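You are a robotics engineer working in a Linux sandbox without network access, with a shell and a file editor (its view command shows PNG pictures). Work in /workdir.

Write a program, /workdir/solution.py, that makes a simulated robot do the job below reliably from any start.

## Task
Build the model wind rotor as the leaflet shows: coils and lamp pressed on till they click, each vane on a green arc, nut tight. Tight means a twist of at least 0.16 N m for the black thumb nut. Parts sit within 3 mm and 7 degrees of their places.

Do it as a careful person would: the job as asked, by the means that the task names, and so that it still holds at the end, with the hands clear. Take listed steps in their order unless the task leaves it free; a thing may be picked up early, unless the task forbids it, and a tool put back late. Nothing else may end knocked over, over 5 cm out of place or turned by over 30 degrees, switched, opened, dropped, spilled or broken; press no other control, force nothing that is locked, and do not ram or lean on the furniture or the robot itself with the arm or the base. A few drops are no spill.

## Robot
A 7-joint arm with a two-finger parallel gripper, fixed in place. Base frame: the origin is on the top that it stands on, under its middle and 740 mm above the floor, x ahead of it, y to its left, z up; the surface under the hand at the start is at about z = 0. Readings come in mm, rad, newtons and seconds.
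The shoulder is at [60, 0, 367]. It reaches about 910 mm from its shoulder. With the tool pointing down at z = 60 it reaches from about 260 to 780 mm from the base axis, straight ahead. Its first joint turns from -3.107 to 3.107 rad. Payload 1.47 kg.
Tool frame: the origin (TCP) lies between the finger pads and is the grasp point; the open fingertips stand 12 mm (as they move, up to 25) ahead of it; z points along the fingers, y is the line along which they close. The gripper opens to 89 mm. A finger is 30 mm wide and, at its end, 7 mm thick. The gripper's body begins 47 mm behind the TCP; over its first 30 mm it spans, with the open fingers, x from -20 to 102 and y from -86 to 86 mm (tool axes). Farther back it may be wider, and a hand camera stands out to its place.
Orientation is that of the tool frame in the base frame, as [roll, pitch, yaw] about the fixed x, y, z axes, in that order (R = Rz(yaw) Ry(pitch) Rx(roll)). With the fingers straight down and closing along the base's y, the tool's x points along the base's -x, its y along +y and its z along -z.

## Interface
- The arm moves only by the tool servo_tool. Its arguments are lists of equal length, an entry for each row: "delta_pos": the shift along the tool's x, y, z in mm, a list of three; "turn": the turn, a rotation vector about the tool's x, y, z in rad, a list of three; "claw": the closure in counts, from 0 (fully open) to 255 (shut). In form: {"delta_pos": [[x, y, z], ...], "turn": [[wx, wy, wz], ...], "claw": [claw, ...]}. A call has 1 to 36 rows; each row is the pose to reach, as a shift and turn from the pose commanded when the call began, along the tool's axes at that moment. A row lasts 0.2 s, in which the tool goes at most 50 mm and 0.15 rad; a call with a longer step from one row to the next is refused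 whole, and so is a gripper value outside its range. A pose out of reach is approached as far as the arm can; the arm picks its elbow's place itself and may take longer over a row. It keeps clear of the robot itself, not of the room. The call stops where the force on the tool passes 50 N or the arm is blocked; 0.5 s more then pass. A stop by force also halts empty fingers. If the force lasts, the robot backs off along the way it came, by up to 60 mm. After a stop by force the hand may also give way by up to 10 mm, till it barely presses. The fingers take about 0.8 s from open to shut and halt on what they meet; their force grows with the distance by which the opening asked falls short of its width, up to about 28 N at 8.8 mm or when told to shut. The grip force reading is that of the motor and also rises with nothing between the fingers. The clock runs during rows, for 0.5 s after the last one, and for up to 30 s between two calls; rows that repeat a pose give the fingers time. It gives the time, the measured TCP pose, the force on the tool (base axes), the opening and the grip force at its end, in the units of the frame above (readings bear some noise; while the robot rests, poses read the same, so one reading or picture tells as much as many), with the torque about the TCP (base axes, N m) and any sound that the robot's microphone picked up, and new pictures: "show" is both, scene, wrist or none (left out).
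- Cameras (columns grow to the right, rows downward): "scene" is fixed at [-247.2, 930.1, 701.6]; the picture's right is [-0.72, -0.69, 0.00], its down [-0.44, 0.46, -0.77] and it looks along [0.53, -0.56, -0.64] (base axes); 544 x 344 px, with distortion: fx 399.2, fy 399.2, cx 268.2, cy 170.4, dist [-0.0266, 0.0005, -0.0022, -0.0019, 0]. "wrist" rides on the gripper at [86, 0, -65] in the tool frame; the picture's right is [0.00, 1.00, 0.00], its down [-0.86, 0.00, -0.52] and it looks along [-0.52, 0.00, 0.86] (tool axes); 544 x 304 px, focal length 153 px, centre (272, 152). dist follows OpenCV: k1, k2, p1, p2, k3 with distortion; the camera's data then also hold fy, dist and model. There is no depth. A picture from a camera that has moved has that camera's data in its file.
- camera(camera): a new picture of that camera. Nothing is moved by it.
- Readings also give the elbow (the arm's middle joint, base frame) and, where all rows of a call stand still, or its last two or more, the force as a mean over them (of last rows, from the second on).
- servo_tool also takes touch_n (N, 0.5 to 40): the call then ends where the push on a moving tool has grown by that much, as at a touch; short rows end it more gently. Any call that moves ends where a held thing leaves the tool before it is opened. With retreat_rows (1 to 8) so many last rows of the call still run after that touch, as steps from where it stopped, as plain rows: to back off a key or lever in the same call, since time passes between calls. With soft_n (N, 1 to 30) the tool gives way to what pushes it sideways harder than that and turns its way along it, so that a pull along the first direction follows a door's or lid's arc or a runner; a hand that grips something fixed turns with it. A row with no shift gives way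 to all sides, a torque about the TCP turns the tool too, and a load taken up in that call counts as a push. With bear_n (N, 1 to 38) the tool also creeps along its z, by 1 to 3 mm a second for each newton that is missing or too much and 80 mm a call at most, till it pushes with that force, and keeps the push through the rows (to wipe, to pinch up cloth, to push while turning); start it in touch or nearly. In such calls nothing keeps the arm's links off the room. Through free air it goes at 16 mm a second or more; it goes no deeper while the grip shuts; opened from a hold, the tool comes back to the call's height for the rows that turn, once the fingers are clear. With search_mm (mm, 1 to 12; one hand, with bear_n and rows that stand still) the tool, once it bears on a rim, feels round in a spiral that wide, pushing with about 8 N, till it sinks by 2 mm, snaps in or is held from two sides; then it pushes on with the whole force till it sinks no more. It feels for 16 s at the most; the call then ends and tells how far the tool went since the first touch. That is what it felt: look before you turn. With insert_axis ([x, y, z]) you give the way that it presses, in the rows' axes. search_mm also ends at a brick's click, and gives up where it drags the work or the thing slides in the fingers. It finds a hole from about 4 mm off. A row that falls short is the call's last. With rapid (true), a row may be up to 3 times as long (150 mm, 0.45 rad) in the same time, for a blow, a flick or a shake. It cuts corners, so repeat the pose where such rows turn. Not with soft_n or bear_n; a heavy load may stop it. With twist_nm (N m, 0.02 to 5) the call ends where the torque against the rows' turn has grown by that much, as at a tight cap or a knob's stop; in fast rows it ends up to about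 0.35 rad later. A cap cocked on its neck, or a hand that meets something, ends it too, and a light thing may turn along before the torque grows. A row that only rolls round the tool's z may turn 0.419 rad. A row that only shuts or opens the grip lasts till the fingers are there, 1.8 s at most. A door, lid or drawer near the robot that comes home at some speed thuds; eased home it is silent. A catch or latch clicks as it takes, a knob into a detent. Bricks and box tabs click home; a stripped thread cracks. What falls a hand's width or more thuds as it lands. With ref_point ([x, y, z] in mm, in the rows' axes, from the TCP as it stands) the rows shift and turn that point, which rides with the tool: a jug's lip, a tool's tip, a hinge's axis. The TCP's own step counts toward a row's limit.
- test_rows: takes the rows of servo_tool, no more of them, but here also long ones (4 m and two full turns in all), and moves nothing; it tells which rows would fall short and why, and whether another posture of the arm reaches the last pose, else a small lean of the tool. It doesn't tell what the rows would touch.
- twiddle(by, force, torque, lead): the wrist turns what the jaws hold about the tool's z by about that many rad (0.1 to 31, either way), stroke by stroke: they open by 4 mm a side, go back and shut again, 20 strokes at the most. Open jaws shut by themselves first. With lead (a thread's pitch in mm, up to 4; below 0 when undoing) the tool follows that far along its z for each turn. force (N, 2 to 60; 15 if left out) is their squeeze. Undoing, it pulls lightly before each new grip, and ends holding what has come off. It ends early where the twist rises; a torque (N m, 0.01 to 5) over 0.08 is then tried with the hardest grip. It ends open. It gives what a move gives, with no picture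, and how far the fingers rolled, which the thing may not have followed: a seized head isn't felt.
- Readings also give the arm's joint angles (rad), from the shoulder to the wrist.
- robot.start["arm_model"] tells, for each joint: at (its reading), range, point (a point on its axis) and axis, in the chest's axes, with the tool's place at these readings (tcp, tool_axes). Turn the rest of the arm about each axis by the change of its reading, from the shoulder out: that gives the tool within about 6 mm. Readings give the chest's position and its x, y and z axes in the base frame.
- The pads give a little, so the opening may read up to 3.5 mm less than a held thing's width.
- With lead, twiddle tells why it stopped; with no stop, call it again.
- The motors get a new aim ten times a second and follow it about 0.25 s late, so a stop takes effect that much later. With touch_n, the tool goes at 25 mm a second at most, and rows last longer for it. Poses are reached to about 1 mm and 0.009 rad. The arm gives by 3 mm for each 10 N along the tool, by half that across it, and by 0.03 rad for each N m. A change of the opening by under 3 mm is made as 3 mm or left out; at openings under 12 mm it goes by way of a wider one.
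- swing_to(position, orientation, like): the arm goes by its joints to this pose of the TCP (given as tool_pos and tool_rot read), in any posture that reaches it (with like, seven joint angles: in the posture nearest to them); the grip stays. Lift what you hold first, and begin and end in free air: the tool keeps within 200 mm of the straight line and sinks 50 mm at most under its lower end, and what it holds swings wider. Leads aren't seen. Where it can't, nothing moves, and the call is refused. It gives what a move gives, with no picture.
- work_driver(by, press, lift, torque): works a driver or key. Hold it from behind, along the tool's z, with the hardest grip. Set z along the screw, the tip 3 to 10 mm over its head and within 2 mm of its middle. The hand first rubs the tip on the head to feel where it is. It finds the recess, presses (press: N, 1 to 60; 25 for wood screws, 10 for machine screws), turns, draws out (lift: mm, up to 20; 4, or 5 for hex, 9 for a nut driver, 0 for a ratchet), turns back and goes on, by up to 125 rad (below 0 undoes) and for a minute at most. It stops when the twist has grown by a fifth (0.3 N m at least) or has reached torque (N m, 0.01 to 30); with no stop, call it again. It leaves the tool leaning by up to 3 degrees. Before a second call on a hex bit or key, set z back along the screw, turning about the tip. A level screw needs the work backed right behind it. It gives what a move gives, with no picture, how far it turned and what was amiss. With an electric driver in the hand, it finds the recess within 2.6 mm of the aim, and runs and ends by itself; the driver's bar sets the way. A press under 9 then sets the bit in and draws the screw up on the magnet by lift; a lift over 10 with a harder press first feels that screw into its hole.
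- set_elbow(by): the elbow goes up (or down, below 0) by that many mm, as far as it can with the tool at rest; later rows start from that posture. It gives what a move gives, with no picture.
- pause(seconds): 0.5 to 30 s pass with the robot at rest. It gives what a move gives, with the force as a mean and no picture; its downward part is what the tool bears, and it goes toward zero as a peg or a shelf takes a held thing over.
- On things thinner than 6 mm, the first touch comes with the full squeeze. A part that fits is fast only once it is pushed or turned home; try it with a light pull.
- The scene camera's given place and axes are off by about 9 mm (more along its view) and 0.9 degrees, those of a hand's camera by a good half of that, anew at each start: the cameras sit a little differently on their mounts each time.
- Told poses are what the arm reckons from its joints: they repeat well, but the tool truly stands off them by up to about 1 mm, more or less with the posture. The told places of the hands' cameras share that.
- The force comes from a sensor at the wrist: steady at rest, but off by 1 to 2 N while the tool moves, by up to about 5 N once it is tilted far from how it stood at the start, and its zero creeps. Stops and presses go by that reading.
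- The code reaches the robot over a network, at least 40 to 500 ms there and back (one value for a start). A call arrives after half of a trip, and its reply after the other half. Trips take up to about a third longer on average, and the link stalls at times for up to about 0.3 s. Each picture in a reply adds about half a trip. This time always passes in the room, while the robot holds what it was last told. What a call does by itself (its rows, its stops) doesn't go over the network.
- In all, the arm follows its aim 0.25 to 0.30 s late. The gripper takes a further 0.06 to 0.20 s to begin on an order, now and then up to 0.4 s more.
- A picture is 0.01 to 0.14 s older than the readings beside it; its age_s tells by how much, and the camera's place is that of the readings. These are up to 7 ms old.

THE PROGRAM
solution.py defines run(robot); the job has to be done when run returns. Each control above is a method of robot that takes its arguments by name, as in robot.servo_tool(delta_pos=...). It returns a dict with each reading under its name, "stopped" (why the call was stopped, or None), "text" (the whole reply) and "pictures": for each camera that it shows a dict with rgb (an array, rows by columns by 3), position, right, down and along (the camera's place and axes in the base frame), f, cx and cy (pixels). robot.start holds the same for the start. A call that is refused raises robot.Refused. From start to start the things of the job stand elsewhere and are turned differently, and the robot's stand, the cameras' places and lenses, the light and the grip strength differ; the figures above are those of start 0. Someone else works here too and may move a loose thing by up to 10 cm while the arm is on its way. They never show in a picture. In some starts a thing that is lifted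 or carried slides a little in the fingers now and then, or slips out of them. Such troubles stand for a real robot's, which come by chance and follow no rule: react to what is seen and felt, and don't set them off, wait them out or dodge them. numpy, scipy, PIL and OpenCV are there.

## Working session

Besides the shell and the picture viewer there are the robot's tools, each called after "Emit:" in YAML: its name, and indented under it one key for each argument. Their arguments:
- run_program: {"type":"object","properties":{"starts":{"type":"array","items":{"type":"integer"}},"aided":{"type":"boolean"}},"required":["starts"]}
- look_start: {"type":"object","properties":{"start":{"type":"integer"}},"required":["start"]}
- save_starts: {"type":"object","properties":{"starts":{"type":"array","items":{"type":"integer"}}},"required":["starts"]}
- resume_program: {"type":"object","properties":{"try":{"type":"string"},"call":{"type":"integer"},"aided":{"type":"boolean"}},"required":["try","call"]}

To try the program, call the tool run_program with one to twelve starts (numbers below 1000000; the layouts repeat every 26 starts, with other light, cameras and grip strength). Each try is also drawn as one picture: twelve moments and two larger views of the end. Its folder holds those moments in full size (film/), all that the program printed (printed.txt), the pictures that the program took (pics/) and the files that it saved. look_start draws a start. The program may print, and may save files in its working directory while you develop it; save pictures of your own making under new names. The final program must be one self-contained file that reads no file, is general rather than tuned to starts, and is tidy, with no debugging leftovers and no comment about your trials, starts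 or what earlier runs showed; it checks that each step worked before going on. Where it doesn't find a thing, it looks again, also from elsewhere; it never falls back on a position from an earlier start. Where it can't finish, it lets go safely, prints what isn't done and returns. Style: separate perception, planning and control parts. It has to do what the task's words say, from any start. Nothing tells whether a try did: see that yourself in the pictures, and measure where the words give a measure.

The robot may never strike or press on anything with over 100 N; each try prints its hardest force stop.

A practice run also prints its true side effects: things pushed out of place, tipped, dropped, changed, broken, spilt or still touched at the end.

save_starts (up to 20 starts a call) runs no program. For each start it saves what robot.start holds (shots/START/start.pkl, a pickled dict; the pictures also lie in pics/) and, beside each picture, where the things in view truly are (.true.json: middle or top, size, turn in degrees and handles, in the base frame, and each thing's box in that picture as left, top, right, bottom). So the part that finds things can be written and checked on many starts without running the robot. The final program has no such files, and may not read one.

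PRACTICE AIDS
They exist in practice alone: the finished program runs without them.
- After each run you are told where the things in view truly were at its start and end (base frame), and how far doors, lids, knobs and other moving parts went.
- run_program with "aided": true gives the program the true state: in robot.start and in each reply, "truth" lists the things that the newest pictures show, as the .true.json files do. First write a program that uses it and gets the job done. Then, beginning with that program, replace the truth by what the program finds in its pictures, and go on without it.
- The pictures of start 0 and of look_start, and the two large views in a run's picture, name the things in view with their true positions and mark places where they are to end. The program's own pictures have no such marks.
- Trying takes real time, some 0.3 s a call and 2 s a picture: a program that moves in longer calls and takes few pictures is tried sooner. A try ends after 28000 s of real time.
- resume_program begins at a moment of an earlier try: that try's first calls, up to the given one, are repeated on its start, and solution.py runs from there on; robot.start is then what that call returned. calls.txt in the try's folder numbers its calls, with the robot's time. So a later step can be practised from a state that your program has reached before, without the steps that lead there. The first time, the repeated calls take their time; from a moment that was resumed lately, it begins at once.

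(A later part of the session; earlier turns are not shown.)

View /workdir/v/a.png

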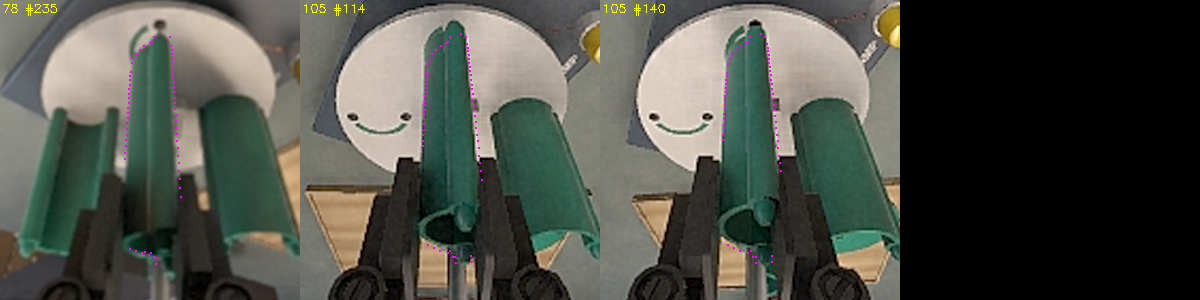

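```bash
cd /workdir && wc -l src/* && cat src/d_qgrips.py
```

```text
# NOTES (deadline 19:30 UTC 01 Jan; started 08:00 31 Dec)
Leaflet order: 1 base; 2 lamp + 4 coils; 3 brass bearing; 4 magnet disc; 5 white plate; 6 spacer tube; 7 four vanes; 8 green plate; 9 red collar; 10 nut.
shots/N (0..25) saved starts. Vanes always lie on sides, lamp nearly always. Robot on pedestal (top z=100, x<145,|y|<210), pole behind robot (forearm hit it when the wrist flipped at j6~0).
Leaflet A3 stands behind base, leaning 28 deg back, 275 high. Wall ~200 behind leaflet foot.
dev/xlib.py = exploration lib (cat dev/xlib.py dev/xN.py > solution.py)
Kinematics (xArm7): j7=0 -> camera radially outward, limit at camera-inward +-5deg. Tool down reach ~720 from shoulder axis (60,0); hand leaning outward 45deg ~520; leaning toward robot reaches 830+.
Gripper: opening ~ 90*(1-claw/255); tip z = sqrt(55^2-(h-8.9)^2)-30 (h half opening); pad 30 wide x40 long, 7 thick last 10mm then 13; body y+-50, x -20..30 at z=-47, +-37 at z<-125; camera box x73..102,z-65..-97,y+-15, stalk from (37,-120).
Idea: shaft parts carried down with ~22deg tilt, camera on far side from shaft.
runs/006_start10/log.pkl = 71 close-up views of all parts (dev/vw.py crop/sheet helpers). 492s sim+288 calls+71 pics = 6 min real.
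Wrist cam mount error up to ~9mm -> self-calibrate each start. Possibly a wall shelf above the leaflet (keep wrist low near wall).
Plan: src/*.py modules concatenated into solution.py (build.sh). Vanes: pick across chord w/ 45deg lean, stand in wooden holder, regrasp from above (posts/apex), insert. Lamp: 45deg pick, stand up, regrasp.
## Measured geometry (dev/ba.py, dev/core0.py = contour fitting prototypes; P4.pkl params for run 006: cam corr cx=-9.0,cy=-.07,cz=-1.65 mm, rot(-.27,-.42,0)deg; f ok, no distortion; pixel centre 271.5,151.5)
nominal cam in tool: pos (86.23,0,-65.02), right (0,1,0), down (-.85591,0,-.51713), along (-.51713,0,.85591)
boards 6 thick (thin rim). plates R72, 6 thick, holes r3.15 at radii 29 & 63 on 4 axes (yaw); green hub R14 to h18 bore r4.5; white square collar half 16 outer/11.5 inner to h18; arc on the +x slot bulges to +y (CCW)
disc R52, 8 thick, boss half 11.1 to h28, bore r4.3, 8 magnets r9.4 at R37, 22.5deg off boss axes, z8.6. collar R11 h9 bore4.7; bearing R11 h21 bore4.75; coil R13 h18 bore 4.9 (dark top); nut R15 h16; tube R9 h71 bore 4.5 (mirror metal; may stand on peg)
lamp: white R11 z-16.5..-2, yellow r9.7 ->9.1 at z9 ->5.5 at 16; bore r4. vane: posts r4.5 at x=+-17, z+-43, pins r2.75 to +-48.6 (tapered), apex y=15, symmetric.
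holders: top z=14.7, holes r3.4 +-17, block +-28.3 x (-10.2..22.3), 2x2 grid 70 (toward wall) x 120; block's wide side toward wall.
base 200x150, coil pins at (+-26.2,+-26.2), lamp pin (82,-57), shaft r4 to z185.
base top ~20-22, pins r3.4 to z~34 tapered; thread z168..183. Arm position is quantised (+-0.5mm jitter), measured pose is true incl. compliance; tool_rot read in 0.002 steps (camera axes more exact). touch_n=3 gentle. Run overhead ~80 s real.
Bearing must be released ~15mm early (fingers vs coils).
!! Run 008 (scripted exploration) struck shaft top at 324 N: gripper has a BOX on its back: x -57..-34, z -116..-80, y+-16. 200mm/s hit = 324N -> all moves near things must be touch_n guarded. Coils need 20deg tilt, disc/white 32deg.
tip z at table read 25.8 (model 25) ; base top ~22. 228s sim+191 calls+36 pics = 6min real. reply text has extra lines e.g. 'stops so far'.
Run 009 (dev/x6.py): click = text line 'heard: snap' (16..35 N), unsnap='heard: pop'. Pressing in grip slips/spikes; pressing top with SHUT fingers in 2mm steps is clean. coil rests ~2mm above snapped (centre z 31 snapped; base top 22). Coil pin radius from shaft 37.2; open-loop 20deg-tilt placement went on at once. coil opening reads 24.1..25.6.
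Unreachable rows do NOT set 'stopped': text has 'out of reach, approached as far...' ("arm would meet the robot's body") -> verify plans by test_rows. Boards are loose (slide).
Stand (same in base frame at all starts): x -125..145, y -125..215, z 60..100; pole (-85,170) r32. Shelf: underside z~650, front edge 80 in front of leaflet foot.
## Design
a_geometry, b_parts (Shape models), c_perception (View, Chart=top-down multi-view map + template match, contour fit), d_planning (analytic IK j3=0, clearance, route), e_control (Arm), f_task. Lines with '#DBG' are stripped for the final build.
Looks with vertical tool (wide FOV), pre-grasp picture verifies, in-hand picture detects slides. Lamp: tilted grasp straight onto its pin, release, press w/ shut fingers. relocate() when no feasible grasp.
   187 src/a_geometry.py
   236 src/b_parts.py
   183 src/c_perception.py
   425 src/c_search.py
   203 src/d_planning.py
   311 src/d_qgrips.py
    59 src/dbg.py
   125 src/e_control.py
   422 src/e_worker.py
   383 src/f_task.py
  2534 total


# ======================================================================================
# Planning: grips, places and viewpoints
# ======================================================================================

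PLAY = 10  # how much wider than a part the fingers open


class Grip:
    """The tool's pose in an upright part's frame, given by how far out and up a corner of the fingertips lies."""

    def __init__(self, width, lean, out, up, corner=15, side=0, cost=0.0, roll=0, aside=0):
        axes = tool_down((0, 0, 0), side * DEG, lean * DEG)
        self.pose = shifted(axes, heading(side * DEG) * out + EY * aside + EZ * up - carry(axes, (corner, 0, finger_tip(width))))
        self.pose, self.width, self.cost = self.pose @ spin(EZ * roll * DEG), width, cost


class Grasp:
    """A way to take a thing: a grip, from which the tool may be skewed as far as the shutting fingers put right."""

    def __init__(self, thing, grip, pose, skew):
        self.thing, self.grip, self.cost = thing, grip, grip.cost + 4 * abs(skew) + abs((pose @ grip.pose)[2, 1])
        self.opening = grip.width / math.cos(skew) + 30 * abs(math.tan(skew)) + PLAY
        self.hold = inverse(thing.pose) @ turned(pose @ grip.pose, EZ * skew, carry(pose @ grip.pose, EZ * 20))
        self.held = inverse(grip.pose)

    @property
    def pose(self):
        return self.thing.pose @ self.hold

    def above(self, distance):
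        """The pose from which the open fingers come down on both sides of the thing."""
        return shifted(self.pose, unit(EZ - self.pose[:3, 1] * self.pose[2, 1]) * distance)


def chord_grips(leans, ups, rolls=(0, 12, -12, 25, -25)):
    """Grips on a vane's two posts, also with the pads turned about its length."""
    return [Grip(2 * (POST * math.cos(turn * DEG) + POST_RADIUS), lean, -depth - POST * abs(math.sin(turn * DEG)), up, -15, side + turn,
                 abs(lean - leans[0][0]) / 40 + 1.5 / depth + abs(up - ups[0]) / 60 + (turn / 20) ** 2, roll)
            for lean, roll in leans for depth in (8, 3, 1.3) for up in ups for side in (90, -90) for turn in rolls]


CHORD_GRIPS = chord_grips([(45, 0), (32, 0), (56, 0), (54, 180)], (22, 33, 10))
TOP_GRIPS = [Grip(20, lean, -9 * math.tan(lean * DEG), VANE_END - 18, 0, side, abs(abs(lean) - 12) / 60,
                  aside=(VANE_APEX - POST_RADIUS) / 2) for lean in (12, -12, 0, 20, -20) for side in (0, 180)]
GRIPS = {LAMP: [Grip(21, 0, 15, 4), Grip(21, 18, 15, 1, cost=0.1)]
         + [Grip(21, lean, out + less, -3, cost=abs(lean - 35) / 60 + less / 6 + 0.2, roll=roll)
            for lean, out, roll in ((35, 16, 0), (45, 13, 0), (55, 9, 0), (54, 9, 180)) for less in (0, 2, 4)],
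         COIL: [Grip(26, 20, 12, 2), Grip(26, 33, 14, 2, cost=0.2)],
         BEARING: [Grip(22, 33, 14, 5)], DISC: [Grip(22, 33, 15, 10.5)], WHITE_PLATE: [Grip(32, 33, 15, 7.5)],
         TUBE: [Grip(18, 33, 16, 40), Grip(18, 45, 14, 40, cost=0.4)], VANE: TOP_GRIPS,
         GREEN_PLATE: [Grip(28, lean, 15, 8, side=side, cost=lean / 30) for lean in (0, 10) for side in range(0, 90, 15)],
         COLLAR: [Grip(22, 0, 15, 2), Grip(22, 10, 13, 1.5, cost=0.3)], NUT: [Grip(30, 0, 15, 3)]}
PRESSING = [Grip(0, 0, 15, 0), Grip(0, 20, 0, 0, cost=0.2), Grip(0, 33, 0, 0, cost=0.5)]
LEANS = list(itertools.product((0, 20, 35, 50), (0, 180)))
PULLING = [Grip(0, lean, 0, 0, cost=abs(lean - 20) / 60, roll=roll) for lean, roll in LEANS]


def vane_probes(spread, count):
    """Offsets at which to try a vane's pins, the likeliest first, given how far it may be off along, across and in degrees."""
    grid = itertools.product(np.arange(-4.5, 5, 1.5), np.arange(-3, 4, 1.5), range(-8, 9, 4))
    return [flat_pose((x, y, 0), twist * DEG) for x, y, twist in sorted(grid, key=lambda off: norm(np.divide(off, spread)))[:count]]


CHORD_PROBES, TOP_PROBES = vane_probes((0.6, 1.1, 3.3), 17), vane_probes((1.3, 0.8, 1.5), 13)
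PLATE_PROBES = [spin(EZ * twist * DEG) for twist in (0, 1.2, -1.2, 2.4, -2.4, 3.6, -3.6, 4.8, -4.8)]


@functools.lru_cache(maxsize=None)
def standing_grips(shape):
    """Grips with which a part can be stood on a free place, however it stands or lies now."""
    if shape is VANE:
        return CHORD_GRIPS
    usual = GRIPS[shape][0]
    up = carry(usual.pose, (15, 0, finger_tip(usual.width)))[2]
    grips = [Grip(usual.width, lean, min(15, 0.5 * (shape.height - up) / math.tan(lean * DEG + 0.01)), up, cost=lean / 60, roll=roll)
             for lean, roll in LEANS]
    for lean, roll in itertools.product((35, 45, 55), (0, 180)) if shape.radius < 16 else ():
        out = 30 * math.cos(lean * DEG) + 1.5 - shape.radius
        up = min(8, shape.height / 2 - 1) - out * math.tan(lean * DEG)
        grips.append(Grip(usual.width, lean, out, up, cost=1 + abs(lean - 45) / 40, roll=roll))
    return grips


@functools.lru_cache(maxsize=None)
def laying_grips(shape):
    """Grips with which a part that lies can be laid on a free place."""
    if shape is VANE:
        leans = [(90, 0), (90, 180), (72, 0), (72, 180), (40, 180)]
        return CHORD_GRIPS + chord_grips(leans, (15, 40, 60), (0, 12, -12, 25, -25, 38, -38))
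    across = [Grip(GRIPS[shape][0].width, 90 - lean, -depth, shape.height / 2 + up - lean / 5, -15, 0, lean / 60 + 2 / depth, roll)
              for lean, roll in LEANS for depth in (shape.radius - 2.5, 3) for up in (15, 6)]
    lengthwise = [Grip(shape.height, 90, -depth, shape.height / 2, 0, 0, 0.3 + abs(aside) / 20 + 0.5 / depth, roll, aside)
                  for roll in (90, -90) for aside in (0, 6, -6, 10, -10) for depth in (shape.radius - 3, 0.5)]
    return across + lengthwise


def alike(thing):
    """The poses at which a thing looks and fits as it does at its own."""
    if thing.shape is VANE:
        return [thing.pose, thing.pose @ spin(EY * math.pi)]
    if thing.shape in SLABS:
        return [thing.pose @ turn for turn in turns(4)]
    poses = [thing.pose]
    if thing.shape is not LAMP:
        poses.append(thing.pose @ make_pose(EZ * thing.shape.height, rotation(EX * math.pi)))
    if thing.upright:
        return [pose @ turn for pose in poses for turn in turns(24) if pose[2, 2] > 0]
    return [make_pose(place_of(pose), axes_from(pose[:3, 2], EZ)) @ spin(EZ * roll * DEG)
            for pose in poses for roll in (0, 14, -14, 28, -28)]


def effort(scene, poses, opening, ignore=()):
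    """How tight and awkward these poses are for the hand and the arm; infinite where they won't do."""
    total = 0.0
    for pose in poses:
        room = scene.clearance(pose, opening, None, 20, ignore)
        if room < 0.3:
            return math.inf
        total += 3 / (room + 1) - 3 / 21 + strain(posture(pose))
    return total / len(poses) + sum(max(np.divide(difference(poses[0], mishap), (170, 0.45))) < 1 for mishap in scene.mishaps)


def best_first(options, effort_of):
    """Yields the items of (cost, item) pairs by cost plus effort, and works an effort out only when it matters."""
    heap = sorted((cost, k, False, item) for k, (cost, item) in enumerate(options))
    while heap and heap[0][0] < math.inf:
        cost, k, whole, item = heapq.heappop(heap)
        if whole:
            yield item
        else:
            heapq.heappush(heap, (cost + effort_of(item), k, True, item))


class Goal:
    """Seats on an anchor, how high above them a part first meets a pin or a hole, and how high it is let go."""

    def __init__(self, anchor, seats, rise, drop=0.0):
        self.anchor, self.seats, self.rise, self.drop = anchor, seats, rise, drop

    def seat_of(self, thing):
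        """The pose of the seat on which the thing has come down, if any."""
        for pose in (self.anchor.pose @ seat for seat in self.seats):
            off = thing.middle - carry(pose, thing.shape.middle)
            if thing.upright and norm(off[:2]) < 3.5 and -6 < off[2] < 3 + self.drop / 3:
                return pose
        return None

    def ranked(self, scene, load, opening):
        """Yields (effort, seat) for the seats that the load can be brought to, the best first."""
        def total(k):
            efforts[k] = effort(scene, column(ends[k], heights), opening)
            return efforts[k]

        heights, efforts = np.linspace(self.drop, self.rise + 10, 3 + int(self.rise / 30)), {}
        ends = [self.anchor.pose @ seat @ inverse(load.pose) for seat in self.seats]
        postures = [posture(shifted(end, EZ * self.drop)) for end in ends]
        for k in best_first([(strain(joints), k) for k, joints in enumerate(postures) if joints is not None], total):
            if scene.is_open(shifted(ends[k], EZ * heights[-1]), opening, load):
                yield efforts[k], self.seats[k]

    def effort(self, scene, shape, grip):
        """The least effort of bringing a part in this grip to a seat."""
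        return next(self.ranked(scene, Thing(shape, inverse(grip.pose)), grip.width + PLAY), [math.inf])[0]


def all_grasps(thing, grips, most_skew):
    return [Grasp(thing, grip, pose, skew * DEG) for pose in alike(thing) for grip in grips
            if (pose @ grip.pose)[2, 2] < -0.3 for skew in ([0] if thing.upright else range(-most_skew, most_skew + 1, 13))]


def taking_effort(scene, grasp):
    taking = effort(scene, [grasp.above(distance) for distance in (0.7, 8, 25, 50)], grasp.opening, [grasp.thing])
    shutting = np.arange(grasp.grip.width, grasp.opening - 3, 12) if taking < math.inf else ()
    return taking if all(scene.is_free([grasp.above(0.7)], opening, None, 0.3, [grasp.thing]) for opening in shutting) else math.inf


def grasps(scene, things, grips, goal, most_skew, most_cost=math.inf):
    """Yields the grasps with which one of the things can be brought to the goal, the best first."""
    @functools.lru_cache(maxsize=None)
    def placing(grip):
        return goal.effort(scene, things[0].shape, grip)

    def total(grasp):
        taking = taking_effort(scene, grasp)
        return taking + placing(grasp.grip) if taking < math.inf else taking

    options = [(grasp.cost, grasp) for thing in things if not scene.covers(thing)
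               for grasp in all_grasps(thing, grips, most_skew) if grasp.cost < most_cost]
    return (grasp for grasp in itertools.islice(best_first(options, total), 30) if scene.is_open(grasp.above(45), grasp.opening))


def stopover(scene, shape, anchor, seats, grips, rise, drop):
    """A goal made of those seats that are free and from which one of the grips takes the part again."""
    def serves(thing):
        return (scene.room(thing, 5, scene.all(TABLE, VANE_BOARD, DISC_BOARD)) >= 5
                and any(taking_effort(scene, grasp) < 2.5 + len(scene.mishaps) for grasp in all_grasps(thing, grips, 0)))

    return Goal(anchor, [seat for seat in seats if serves(Thing(shape, anchor.pose @ seat))], rise, drop)


def crowding(scene, points, spared=None):
    """How hemmed in these places are: about 1 where the hand just has room."""
    total = 0
    for thing in scene.things[1:]:
        is_board = thing.shape in (VANE_BOARD, DISC_BOARD)
        room = np.min([solid.distance(carry(inverse(thing.pose), points)) for solid in thing.shape.solids[is_board:]], 0)
        total += (min(130, 45 + thing.top[2] * (not is_board)) / room.clip(1)) ** 4 * (thing is not spared)
    return total


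def remoteness(points):
    return abs(apart(points, SHOULDER) - 430) / 120


def free_spots(scene, near):
    """The three handiest flat places with room round them, among the things on the table."""
    grid = np.array([(x, y, 0.0) for x, y in itertools.product(*(range(low, high, 15) for low, high in zip(*WORKSPACE)))])
    known = Delaunay(np.concatenate([thing.points[:, :2] for thing in scene.all(STAND, VANE_BOARD, DISC_BOARD)]))
    grid = grid[known.find_simplex(grid[:, :2]) >= 0]
    grid[:, 2] = scene.floor(grid)
    bother = apart(grid, near) / 400 + remoteness(grid) ** 2 + crowding(scene, grid) + 100 * (grid[:, 2] > BOARD_TOP + 1)
    spots = []
    for _ in range(3):
        spots.append(make_pose(grid[bother.argmin()]))
        bother[apart(grid, place_of(spots[-1])) < 60] = math.inf
    return spots


def pulls(scene, thing):
    """Yields (pose of the shut fingers on the thing, shift) for sliding it to a handier place, the best first."""
    def bother(shift):
        return remoteness(thing.middle + shift) ** 3 + crowding(scene, thing.middle + shift, thing) ** 0.5

    def slides(shift):
        way = steps(thing.pose, shifted(thing.pose, shift), 3, 1)
        return all(Thing(thing.shape, shifted(pose, EZ)).gap(other, 0.1) > least for other, least in gaps.items() for pose in way)

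    def frees(shift):
        moved = Thing(thing.shape, shifted(thing.pose, shift))
        return any(taking_effort(rest, grasp) < 1.5 for grasp in all_grasps(moved, sure, 0))

    rest = Scene()
    rest.things = [other for other in scene.things if other is not thing]
    sure = [grip for grip in {*standing_grips(thing.shape), *laying_grips(thing.shape)} if grip.cost < 0.9]
    gaps = {other: thing.gap(other, 0.1) - 0.7 for other in rest.things[1:] if other.shape is not BACKDROP}
    shifts = [heading(azimuth(thing.pose[:3, 2]) + angle) * length for angle in np.arange(0, 360, 10) * DEG for length in (12, 25, 50, 100)]
    crests = [thing.top + thing.pose[:3, 2] * along for along in ((0, 28, -28) if thing.shape is VANE else [0])]
    touches = [(finger.cost, make_pose(crest) @ turn @ finger.pose) for finger in PULLING for turn in turns(24) for crest in crests]
    freeing = filter(frees, filter(slides, sorted(shifts, key=lambda shift: bother(shift) / bother(0) + norm(shift) / 150)))
    better = filter(slides, [shift for shift in sorted(shifts, key=bother) if bother(shift) < bother(0)])
    for shift in itertools.chain(itertools.islice(freeing, 8), itertools.islice(better, 8)):
        def trouble(pose):
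            return effort(scene, column(pose, (0, -4, 30)) + [shifted(pose, shift * share) for share in (0.3, 0.6, 1)], 0, [thing])

        ahead = [(cost - carry(pose, EZ * finger_tip(0)) @ unit(shift) / 60, pose) for cost, pose in touches]
        yield from ((pose, shift) for pose in itertools.islice(best_first(ahead, trouble), 2))


def detours(scene, things, goal=None):
    """Yields (things, grips, stopover, most skew) for bringing one of the things to where it stands, or lies, better."""
    shape, spots = things[0].shape, free_spots(scene, things[0].middle)
    onward = [grip for grip in GRIPS[shape] if not goal or goal.effort(scene, shape, grip) < math.inf]
    if shape is VANE:
        stand = stopover(scene, shape, scene.all(VANE_BOARD)[0], HOLDER_SEATS, onward, PIN_LENGTH, 0)
    else:
        stand = stopover(scene, shape, scene.table, [spot @ turn for spot in spots for turn in turns(12)], onward, 9, 9)
    yield things, standing_grips(shape), stand, 0 if shape is VANE else 13
    lying = [thing for thing in things if not thing.upright]
    if lying:
        as_now = shifted(lying[0].pose, -at_height(lying[0].middle, lying[0].points[:, 2].min()))
        seats = [spot @ turn @ pose for spot in spots for turn in turns(8) for pose in lying_poses(shape) + alike(Thing(shape, as_now))[:2]]
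        handy = sorted(standing_grips(shape), key=lambda grip: grip.cost)[:20]
        yield lying, laying_grips(shape), stopover(scene, shape, scene.table, seats, handy, 6, 6), 13 if shape is VANE else 26


def turnings(scene, goal):
    """Yields (grasp on a built vane, angle) for turning the rotor, if the goal's seats on it are hard to reach as it stands."""
    def motion(angle):
        return turned(np.eye(4), EZ * angle, goal.anchor.middle)

    def placing(angle):
        scene.shift(goal.anchor, motion(angle))
        least = min(grip.cost + goal.effort(scene, VANE, grip) for grip in TOP_GRIPS)
        scene.shift(goal.anchor, motion(-angle))
        return least

    def turning(option):
        grasp, angle = option
        way = [motion(angle * share) @ grasp.above(height) for share in (1 / 3, 2 / 3, 1) for height in (0, 50)]
        return taking_effort(scene, grasp) + effort(scene, way, grasp.opening, scene.built(VANE))

    now = placing(0)
    after = {angle: placing(angle) for angle in np.array([30, -30, 60, -60, 90, -90]) * DEG if now > 1.5}
    options = [(least + abs(angle) / 3 + grasp.cost, (grasp, angle)) for angle, least in after.items() if least + 1 < now
               for vane in scene.built(VANE) for grasp in all_grasps(vane, TOP_GRIPS, 0)]
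    return best_first(options, turning)


def viewpoints(point, height, offset, joints):
    """Yields tool poses that high above the point and that far beside it, the handiest first."""
    def bother(pose):
        angles = posture(pose)
        return math.inf if angles is None else strain(angles) + 0.3 * abs(angles[6] - joints[6])

    outward, options = azimuth(point - SHOULDER), []
    for side, lean in itertools.product(outward + np.arange(-150, 151, 30) * DEG, np.array([0, 15, 30, 45, -20, -35]) * DEG):
        pose = tool_down(point + EZ * height - heading(side) * offset, side)
        options.append((3 * abs(lean), turned(pose, heading(outward - math.pi / 2) * lean, point)))
    return best_first(options, bother)
```

```bash
cd /workdir && cat src/e_worker.py
```

```text
MOST_MOVE, MOST_DRAG = 110, 60  # how far someone else may move a thing, and the hand a board
LOOKALIKES = {COIL: NUT, NUT: COIL, LAMP: BEARING, BEARING: LAMP}


class Load(Thing):
    """A part in the hand, posed in the tool's frame, with its grip and the goal it was taken for."""

    def __init__(self, shape, pose, grip, goal):
        super().__init__(shape, pose)
        self.as_taken, self.grip, self.goal = pose, grip, goal


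class Worker:
    """The skills that the job is made of: going, looking, taking and putting."""

    def __init__(self, robot):
        self.arm, self.scene = Arm(robot), Scene()
        self.load, self.last_seen = None, {}
        self.camera = Camera(robot.start["pictures"]["wrist"], self.arm.pose) if not DBG.resume else None

    # ---- going

    def glide(self, goal):
        """Goes straight to the pose, feeling its way where the room is tight."""
        arm = self.arm
        way = steps(arm.aim, goal, 15, 0.1) if max(np.divide(difference(arm.aim, goal), (1, 0.01))) > 1 else []
        speed = 40 if goal[2, 3] < arm.aim[2, 3] - 10 else 120
        for roomy, poses in itertools.groupby(way, lambda pose: self.scene.is_free([pose], arm.opening, self.load, 14)):
            *_, last = poses
            if not (arm.follow([last], speed) if roomy else arm.feel(last, 7)):
                DBG.say('STOPPED', roomy, place_of(arm.pose), arm.pose[:3, 0], arm.pose[:3, 2], place_of(goal), arm.force, DBG.nearest(self.scene, arm.pose, arm.opening, self.load))  #DBG
                raise Setback("the arm was stopped on its way")

    def go(self, goal, may_unwind=True):
        """Goes to the pose, and tells whether there was a way."""
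        arm = self.arm
        shift, turn = difference(arm.aim, goal)
        way = steps(arm.aim, goal, 15, 0.1)
        if shift < 100 and turn < 0.7 and self.scene.is_free(way, arm.opening, self.load, 6) and arm.reaches(way):
            self.glide(goal)
            return True
        route = self.scene.route(arm.aim, goal, arm.opening, self.load)
        if route is None:
            DBG.say('no route', place_of(goal), DBG.why(self.scene, arm.aim, goal, arm.opening, self.load))  #DBG
            return False
        way_out, legs, (corner, _) = route
        for pose in way_out:
            self.glide(pose)
        if may_unwind and self.unwind():
            return self.go(goal, False)
        if not all(arm.cross(leg) for leg in legs) or not arm.reaches([corner, goal]):
            return False
        self.glide(corner)
        self.glide(goal)
        return True

    def unwind(self):
        """Brings the elbow up again if the arm has swung it aside, and tells whether it had."""
        arm = self.arm
        usual = posture(arm.aim)
        if usual is None or abs(arm.joints - usual)[2:5].max() < 1.2:
            return False
        for way_out in self.scene.exits(arm.aim, arm.opening, self.load)[:3]:
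            if arm.reaches(list(way_out)):
                self.glide(way_out[1])
        DBG.say('UNWIND', arm.joints, usual, len(self.scene.way_back(arm.joints, arm.opening, self.load)))  #DBG
        for joints in self.scene.way_back(arm.joints, arm.opening, self.load)[1::2]:
            with contextlib.suppress(arm.robot.Refused):
                arm.swing(arm_chain(joints)[1], joints)
                DBG.say('unwound', arm.joints)  #DBG
        return True

    def back_off(self):
        """Goes back the way the tool came, till it has some room."""
        arm = self.arm
        for pose in [shifted(arm.pose, EZ * 12)] + arm.trail[::-1] + [make_pose(at_height(place_of(arm.trail[0]), CEILING), arm.trail[0])]:
            if pose[2, 3] > arm.pose[2, 3] - 1:
                arm.feel(pose, 12)
                if self.scene.is_free([arm.pose], arm.opening, self.load, 6):
                    return

    # ---- looking

    def view(self):
        return View(self.camera, self.arm.picture(), self.arm.opening)

    def held_in(self, views):
        return [Thing(self.load.shape, view.tool @ self.load.pose) for view in views if self.load]

    def look(self, point, height, count, offset=45):
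        """Views of the point from different sides."""
        views = []
        for least in [80 * DEG] * count + [25 * DEG] * count:
            for pose in viewpoints(point, height, offset, self.arm.joints) if len(views) < count else ():
                if (all(difference(pose, view.tool)[1] > least for view in views)
                        and self.scene.is_free([pose], self.arm.opening, self.load, ROUTE_MARGIN + 2) and self.go(pose)):
                    views.append(self.view())
                    break
        if not views and point[2] + height < 270:
            return self.look(point, height + 50, count, offset)
        if not views:
            raise Setback("there is no place to look from")
        return views

    def sweep(self):
        """Views of the whole table from high up."""
        arm, views = self.arm, []
        side, here = math.copysign(math.pi / 2, -arm.joints[6]), azimuth(place_of(arm.pose) - SHOULDER)

        def post(angle):
            return tool_down(at_height(SHOULDER + heading(angle) * (420 if angle > 1.4 else 380), 290), angle + side)

        if arm.pose[2, 3] > 250 and not self.scene.all(BASE):
            arm.cross([post(here)])
        for angle in np.arange(100, -126, -25)[::1 if here > -0.2 else -1] * DEG:
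            if self.go(post(angle)):
                views.append(self.view())
        return views

    def forget(self, thing):
        self.scene.things.remove(thing)
        self.last_seen[thing.shape] = thing.middle

    def inspect(self, thing):
        """Looks closely at a loose thing, corrects what is known of it, and tells whether it is what it seemed."""
        scene, supposed = self.scene, thing.shape
        DBG.tag = 'inspect'  #DBG
        views, others = self.look(thing.top - EZ * 6, 60, 2), scene.screens(thing)
        for board in scene.all(VANE_BOARD, DISC_BOARD):
            if thing.gap(board, 30) < 30:
                self.refit(board, board, views)
        standing = thing.pose if thing.upright else make_pose(at_height(thing.middle, scene.floor(thing.middle)))
        guesses = [thing, Thing(LOOKALIKES[supposed], standing)] if supposed in LOOKALIKES else [thing]
        score, seen = max((close_fit(guess, views, others) for guess in guesses), key=lambda found: found[0])
        DBG.say('inspect', thing.shape.name, '->', seen.shape.name, score, seen.middle, seen.middle - thing.middle, 'level' if seen.level else '', DBG.error(seen))  #DBG
        DBG.note(thing=seen.pose, shape=seen.shape.name)  #DBG
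        if score < 0.33 or norm(seen.middle - thing.middle) > 40:
            self.forget(thing)
            return False
        thing.shape, thing.pose, thing.views, thing.credit = seen.shape, seen.pose, views, score
        if seen.shape is not supposed and len(scene.all(seen.shape)) > KIT.count(seen.shape):
            surplus = min(scene.loose(seen.shape), key=lambda other: (other.credit, apart(other.middle, thing.middle)))
            surplus.shape, surplus.views, surplus.credit = supposed, [], 0.0
            if surplus is thing:
                scene.things.remove(thing)
                return False
        scene.rest(thing)
        self.check_round(thing.middle, 90, views, thing)
        return seen.shape is supposed

    def check_round(self, point, radius, views, spared=None):
        """Corrects the poses of the loose parts and the vanes round a point, and finds vanes that have moved."""
        scene = self.scene
        for thing in scene.loose(*GRIPS) + scene.built(VANE):
            others = scene.screens(thing)
            clear = [view for view in views if view.shows(thing.points, others).mean() > 0.6]
            if clear and thing is not spared and apart(thing.middle, point) < radius:
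                score, seen = settle(thing.shape, [thing.pose], clear, FLAT if thing.level else FREE, others)
                if score < .5 or norm(seen.middle - thing.middle) > 3: DBG.say('round', thing.shape.name, len(clear), score, seen.middle - thing.middle, DBG.error(seen))  #DBG
                if spared and thing.views and score > 0.45 and norm(seen.middle - thing.middle) < 2.5:
                    continue
                thing.views = []
                if score < 0.25 or thing.shape is VANE and not thing.upright and (score < 0.4 or norm(seen.middle - thing.middle) > 7):
                    self.forget(thing)
                elif len(clear) > 1 and score > 0.45 and not thing.carrier:
                    thing.pose = seen.pose
                    scene.rest(thing)
        take_stock(views, scene, 4 * [VANE])

    def refit(self, thing, mark, views):
        """Follows a thing that may have been nudged, by the edges of a mark on it; tells whether the mark is seen."""
        others = self.scene.screens(thing) + self.held_in(views)
        seen = Thing(mark.shape, mark.pose)
        fit([seen], views, FLAT * [0.2, 0.2, 1, 1, 1, 0.02 if mark.shape is VANE_HOLES else 0.2], (6, 4, 3, 2, 1.5), others)
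        score = credit(seen, views, others)
        DBG.say('refit', mark.shape.name, credit(mark, views, others), score, seen.middle - mark.middle, wrap(yaw_of(seen.pose) - yaw_of(mark.pose)) / DEG, DBG.error(seen))  #DBG
        if score > max(0.45, credit(mark, views, others) + 0.04 * min(3, norm(seen.middle - mark.middle))):
            self.scene.shift(thing, seen.pose @ inverse(mark.pose))
        return score > 0.33

    def follow(self, thing, views):
        """Follows the base or a board that may have been slid; tells whether it is seen."""
        riders = self.scene.built(*KIT) if thing.shape is BASE else []
        motion = track([thing] + riders, views, MOST_MOVE if thing.shape is BASE else MOST_DRAG)
        if motion is not None:
            self.scene.drag(thing, motion)
        return self.refit(thing, thing, views)

    def check_base(self):
        """Looks where the base is now, and returns the views."""
        base = self.scene.all(BASE)[0]
        DBG.tag = 'review'  #DBG
        for height, count in (140, 2), (210, 3), (150, 3):
            views, before = self.look(at_height(base.middle, 80), height, count), base.middle
            if self.follow(base, views) and apart(base.middle, before) < 10:
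                return views
        raise Setback("the base isn't where it was")

    # ---- taking and putting

    def seize(self, grasp):
        """Shuts the fingers on a thing, and tells whether the arm could get there."""
        arm, thing, grip, others = self.arm, grasp.thing, grasp.grip, self.scene.screens(grasp.thing)
        arm.open_to(grasp.opening)
        if not self.go(grasp.above(45)) or not arm.reaches([grasp.pose]):
            return False
        DBG.tag = 'pre'  #DBG
        view = self.view()
        fit([thing], thing.views + [view], FLAT if thing.level else FREE, (3, 2, 1.5), others)
        DBG.say('pre', agreement(thing, view, others), DBG.error(thing), arm.joints, 'cost', grasp.cost, grip.cost)  #DBG
        DBG.note(thing=thing.pose, shape=thing.shape.name)  #DBG
        if agreement(thing, view, others) < 0.2 and view.shows(thing.points, others).mean() > 0.5:
            thing.views = []
            raise Surprise(f"the {thing.shape.name} is no longer where it was")
        pose = grasp.pose
        arm.trim(grasp.above(40))
        if not (arm.feel(grasp.above(4), 3) and arm.feel(grasp.above(0 if thing.upright else -2), 3, 8)):
            DBG.say('touched', place_of(arm.pose) - place_of(pose), arm.force)  #DBG
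            if arm.pose[2, 3] - pose[2, 3] > 3.5:
                raise Setback(f"the fingers met something on their way to the {thing.shape.name}")
            arm.move(shifted(arm.pose, EZ * 0.7))
        off = inverse(arm.pose) @ pose
        grasp.held = make_pose(place_of(off) * [1, 0, 1], rotation(rotvec(off) * EY)) @ inverse(grip.pose)
        arm.open_to(0)
        DBG.say('gripped', arm.opening, place_of(off), arm.force)  #DBG
        if not grip.width - 4.5 < arm.opening < grasp.opening - PLAY + 2.5:
            arm.open_to(max(grasp.opening, arm.opening + PLAY))
            raise Setback(f"the fingers missed the {thing.shape.name}")
        return True

    def take(self, grasp, goal):
        """Takes a thing up, and tells whether the arm could get there."""
        if not self.seize(grasp):
            return False
        self.scene.things.remove(grasp.thing)
        for neighbour in self.scene.screens(grasp.thing):
            neighbour.views = []
        self.load, self.arm.holds = Load(grasp.thing.shape, grasp.held, grasp.grip, goal), grasp.grip.width
        self.lift()
        return True

    def lift(self):
        """Raises the load till it is clear of what it lay on or sat round."""
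        arm = self.arm
        ends = column(arm.aim, range(25, 200, 10))
        end = next((pose for pose in ends if self.scene.room(Thing(self.load.shape, pose @ self.load.pose), 4) >= 4), ends[0])
        if not arm.feel(end, 15):
            raise Setback(f"the {self.load.shape.name} didn't come up")

    def check_load(self, views, may_tip):
        """Corrects the load's pose if the views show that it has slid in the fingers."""
        others = self.scene.screens(self.held_in(views)[0])
        self.load.pose = held_pose(self.load, views, others, may_tip and self.load.shape.size > 30)

    def bring(self, goal):
        """Carries the load to just above where it meets the goal, and returns the pose at which it is to end."""
        arm, anchor = self.arm, goal.anchor
        for _, seat in itertools.islice(goal.ranked(self.scene, self.load, arm.holds + PLAY), 6):
            end = anchor.pose @ seat @ inverse(self.load.pose)
            if self.go(shifted(end, EZ * (goal.rise + 10))):
                DBG.tag = 'over'  #DBG
                view = self.view()
                self.check_load([view], self.load.grip not in TOP_GRIPS)  # a vane that hangs straight down doesn't tip
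                if anchor.shape is VANE_BOARD:
                    self.refit(anchor, Thing(VANE_HOLES, anchor.pose @ seat), [view])
                elif anchor.shape is not TABLE and not self.refit(anchor, anchor, [view]) and len(self.scene.mishaps) < 2:
                    raise Setback(f"the {anchor.shape.name} isn't where it was")
                descent = column(anchor.pose @ seat @ inverse(self.load.pose), np.linspace(goal.rise, goal.drop, 6))
                if self.scene.is_free(descent, arm.opening, None, 0.1) and arm.reaches(descent):
                    self.hover(anchor.pose @ seat, goal.rise + 4)
                    return anchor.pose @ seat
                DBG.say('descent not free', [DBG.nearest(self.scene, p, arm.opening) for p in descent])  #DBG
        raise Setback(f"there is no way to the {self.load.shape.name}'s place")

    def hover(self, target, height):
        self.arm.trim(shifted(target, EZ * height) @ inverse(self.load.pose))

    def height_over(self, target):
        return (self.arm.pose @ self.load.pose)[2, 3] - target[2, 3]

    def sink(self, target, height, force, speed=25):
        """Lowers the load to that high above the target, and tells whether it got there untouched."""
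        arm = self.arm
        free = arm.feel(shifted(arm.aim, EZ * (height - self.height_over(target))), force, speed)
        DBG.say('sink', height, free, place_of(arm.pose @ self.load.pose) - place_of(target), arm.force)  #DBG
        return free

    def enter(self, target, height, leeway, twists=(0, 0)):
        """Lowers the load to that height, give or take the leeway; where it is held up, feels for the way."""
        for twist in twists:
            if twist:
                self.hover(target @ spin(EZ * twist * DEG), self.height_over(target) + 3)
            before = math.inf
            while self.height_over(target) < before - 6:
                before = self.height_over(target)
                self.sink(target, height - 1.5, 3)
                if self.height_over(target) > height + leeway:
                    self.arm.search(6, 4)
                    DBG.say('search', place_of(self.arm.pose @ self.load.pose) - place_of(target), self.arm.force)  #DBG
                if self.height_over(target) <= height + leeway:
                    return
        raise Setback(f"the {self.load.shape.name} didn't go on")

    def plug(self, target, offsets):
        """Sets the load down at one offset after another; returns how many it took till the pins went home, else 0."""
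        def probe(offset):
            if heights:
                self.arm.feel(shifted(self.arm.aim, EZ * (PIN_LENGTH + 2)), 8)
                self.hover(target @ offset, self.height_over(target))
            for force in 3, 7:
                if self.height_over(target) > 1.2:
                    self.sink(target, -2, force, 8)
            return self.height_over(target)

        heights = []
        for offset in offsets:
            heights.append(probe(offset))
            home = max(2.4, np.median(heights) - 3.8 if len(heights) > 2 else 0)
            if heights[-1] < home or min(heights) < home and probe(offsets[np.argmin(heights)]) < home:
                return len(heights)
        return 0

    def plant(self, target):
        """Sets a vane's pins into their holes; held by its posts, it may tip on the way, which only a look tells."""
        from_top = self.load.grip in TOP_GRIPS
        probes = self.plug(target, TOP_PROBES if from_top else CHORD_PROBES)
        if not probes:
            raise Setback("the vane's pins didn't find their holes")
        DBG.tag = 'seated'  #DBG
        if probes > 1 and not from_top and settle(VANE, [target], [self.view()], [2, 2, 0.3, 0.002, 0.002, 0.02], reach=3)[0] < 0.4:
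            raise Setback("the vane doesn't stand in its holder")

    def cap(self, target):
        """Lowers the green plate along the shaft onto the vanes' pins; between tries, looks how it sits in the fingers."""
        self.enter(target, PIN_LENGTH + 6, 4)
        target = make_pose(at_height(place_of(self.arm.pose @ self.load.pose), target[2, 3]), target)
        for count in 1, 5, len(PLATE_PROBES):
            if self.plug(target, PLATE_PROBES[:count]):
                return
            self.arm.search(6, 2)
            if self.height_over(target) < 2.4:
                return
            self.arm.feel(shifted(self.arm.aim, EZ * (PIN_LENGTH + 2)), 8)
            self.check_load([self.view()], True)
            self.hover(target, self.height_over(target))
        raise Setback("the green plate didn't go on the vanes' pins")

    def release(self, pose, ease=0.8):
        """Lets go of the load, which is to come to rest at this pose, and rises clear of it."""
        arm, thing = self.arm, Thing(self.load.shape, pose)
        arm.send([shifted(arm.pose, EZ * ease)])
        opening, arm.holds, self.load = arm.holds + PLAY, 0, None
        self.scene.things.append(thing)
        arm.open_to(opening)
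        self.rise_from(thing)
        return thing

    def rise_from(self, thing):
        arm = self.arm
        tips = carry(arm.pose, [(x, 0, finger_tip(arm.opening)) for x in (15, -15)])[:, 2].min()
        if not arm.feel(shifted(arm.aim, EZ * max(10, thing.top[2] - tips + 10)), 7):
            raise Setback("the fingers caught on something")

    def put(self, goal):
        """Puts the load on one of the goal's seats, and returns it as a thing of the scene."""
        target, shape = self.bring(goal), self.load.shape
        if goal.anchor is self.scene.table:
            self.sink(target, -8, 3)
        elif shape is WHITE_PLATE:
            self.enter(target, 25, 8)
            self.hover(target, self.height_over(target))
            self.enter(target, 0, 6, (0, 1.5, -1.5, 3, -3))
        elif shape is GREEN_PLATE:
            self.cap(target)
        elif shape is VANE:
            self.plant(target)
        else:
            self.enter(target, goal.drop, 2.7 if goal.rise < 20 else 7)
        return self.release(target)

    def pull(self, thing):
        """Slides a thing to a handier place under the shut fingers, and tells whether there was a way to."""
        arm = self.arm
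        for pose, shift in pulls(self.scene, thing):
            arm.open_to(0)
            if self.go(shifted(pose, EZ * 15)) and arm.reaches([pose, shifted(pose, shift)]):
                DBG.say('pull', place_of(pose), pose[:3, 2], shift)  #DBG
                arm.feel(shifted(pose, -EZ * 22), 3)
                start = shifted(arm.pose, -EZ * 2)
                arm.send([start])
                DBG.say('pressing', place_of(arm.pose) - place_of(pose), arm.force)  #DBG
                arm.feel(shifted(start, shift), 15)
                DBG.say('pulled', place_of(arm.pose) - place_of(pose), arm.force)  #DBG
                thing.pose, thing.views = shifted(thing.pose, at_height(place_of(arm.pose) - place_of(start), 0)), []
                self.rise_from(thing)
                return True
        return False

    def press(self, thing):
        """Presses the thing down with shut fingers till it clicks."""
        arm, top = self.arm, shifted(thing.pose, EZ * (thing.shape.height + 2))
        poses = [(finger.cost, top @ turn @ finger.pose) for finger in PRESSING for turn in turns(24)]
        options = best_first(poses, lambda pose: 0.3 * difference(arm.pose, pose)[1] + effort(self.scene, column(pose, (-3, 15)), 0, [thing]))
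        arm.open_to(0)
        for pose in itertools.islice(options, 6):
            if self.go(shifted(pose, EZ * 8)) and arm.reaches([shifted(pose, -EZ * 15)]):
                break
        else:
            raise Setback(f"there is no way to press the {thing.shape.name}")
        arm.trim(shifted(pose, EZ * 4))
        rest = arm.force
        arm.feel(shifted(pose, -EZ * 5), 3)
        while not arm.clicks and arm.force[2] - rest[2] < 42 and arm.pose[2, 3] > pose[2, 3] - 6:
            sideways = 0.7 * (place_of(pose) - place_of(arm.pose)) + 0.1 * (arm.force - rest)
            if not arm.send([shifted(arm.aim, at_height(sideways, -1.5))]):
                break
        DBG.say('press', place_of(arm.pose) - place_of(pose), arm.force - rest, pose[2, 2])  #DBG
        arm.move(shifted(pose, EZ * 15), 50)
        if not arm.clicks:
            raise Setback(f"the {thing.shape.name} didn't click")
```

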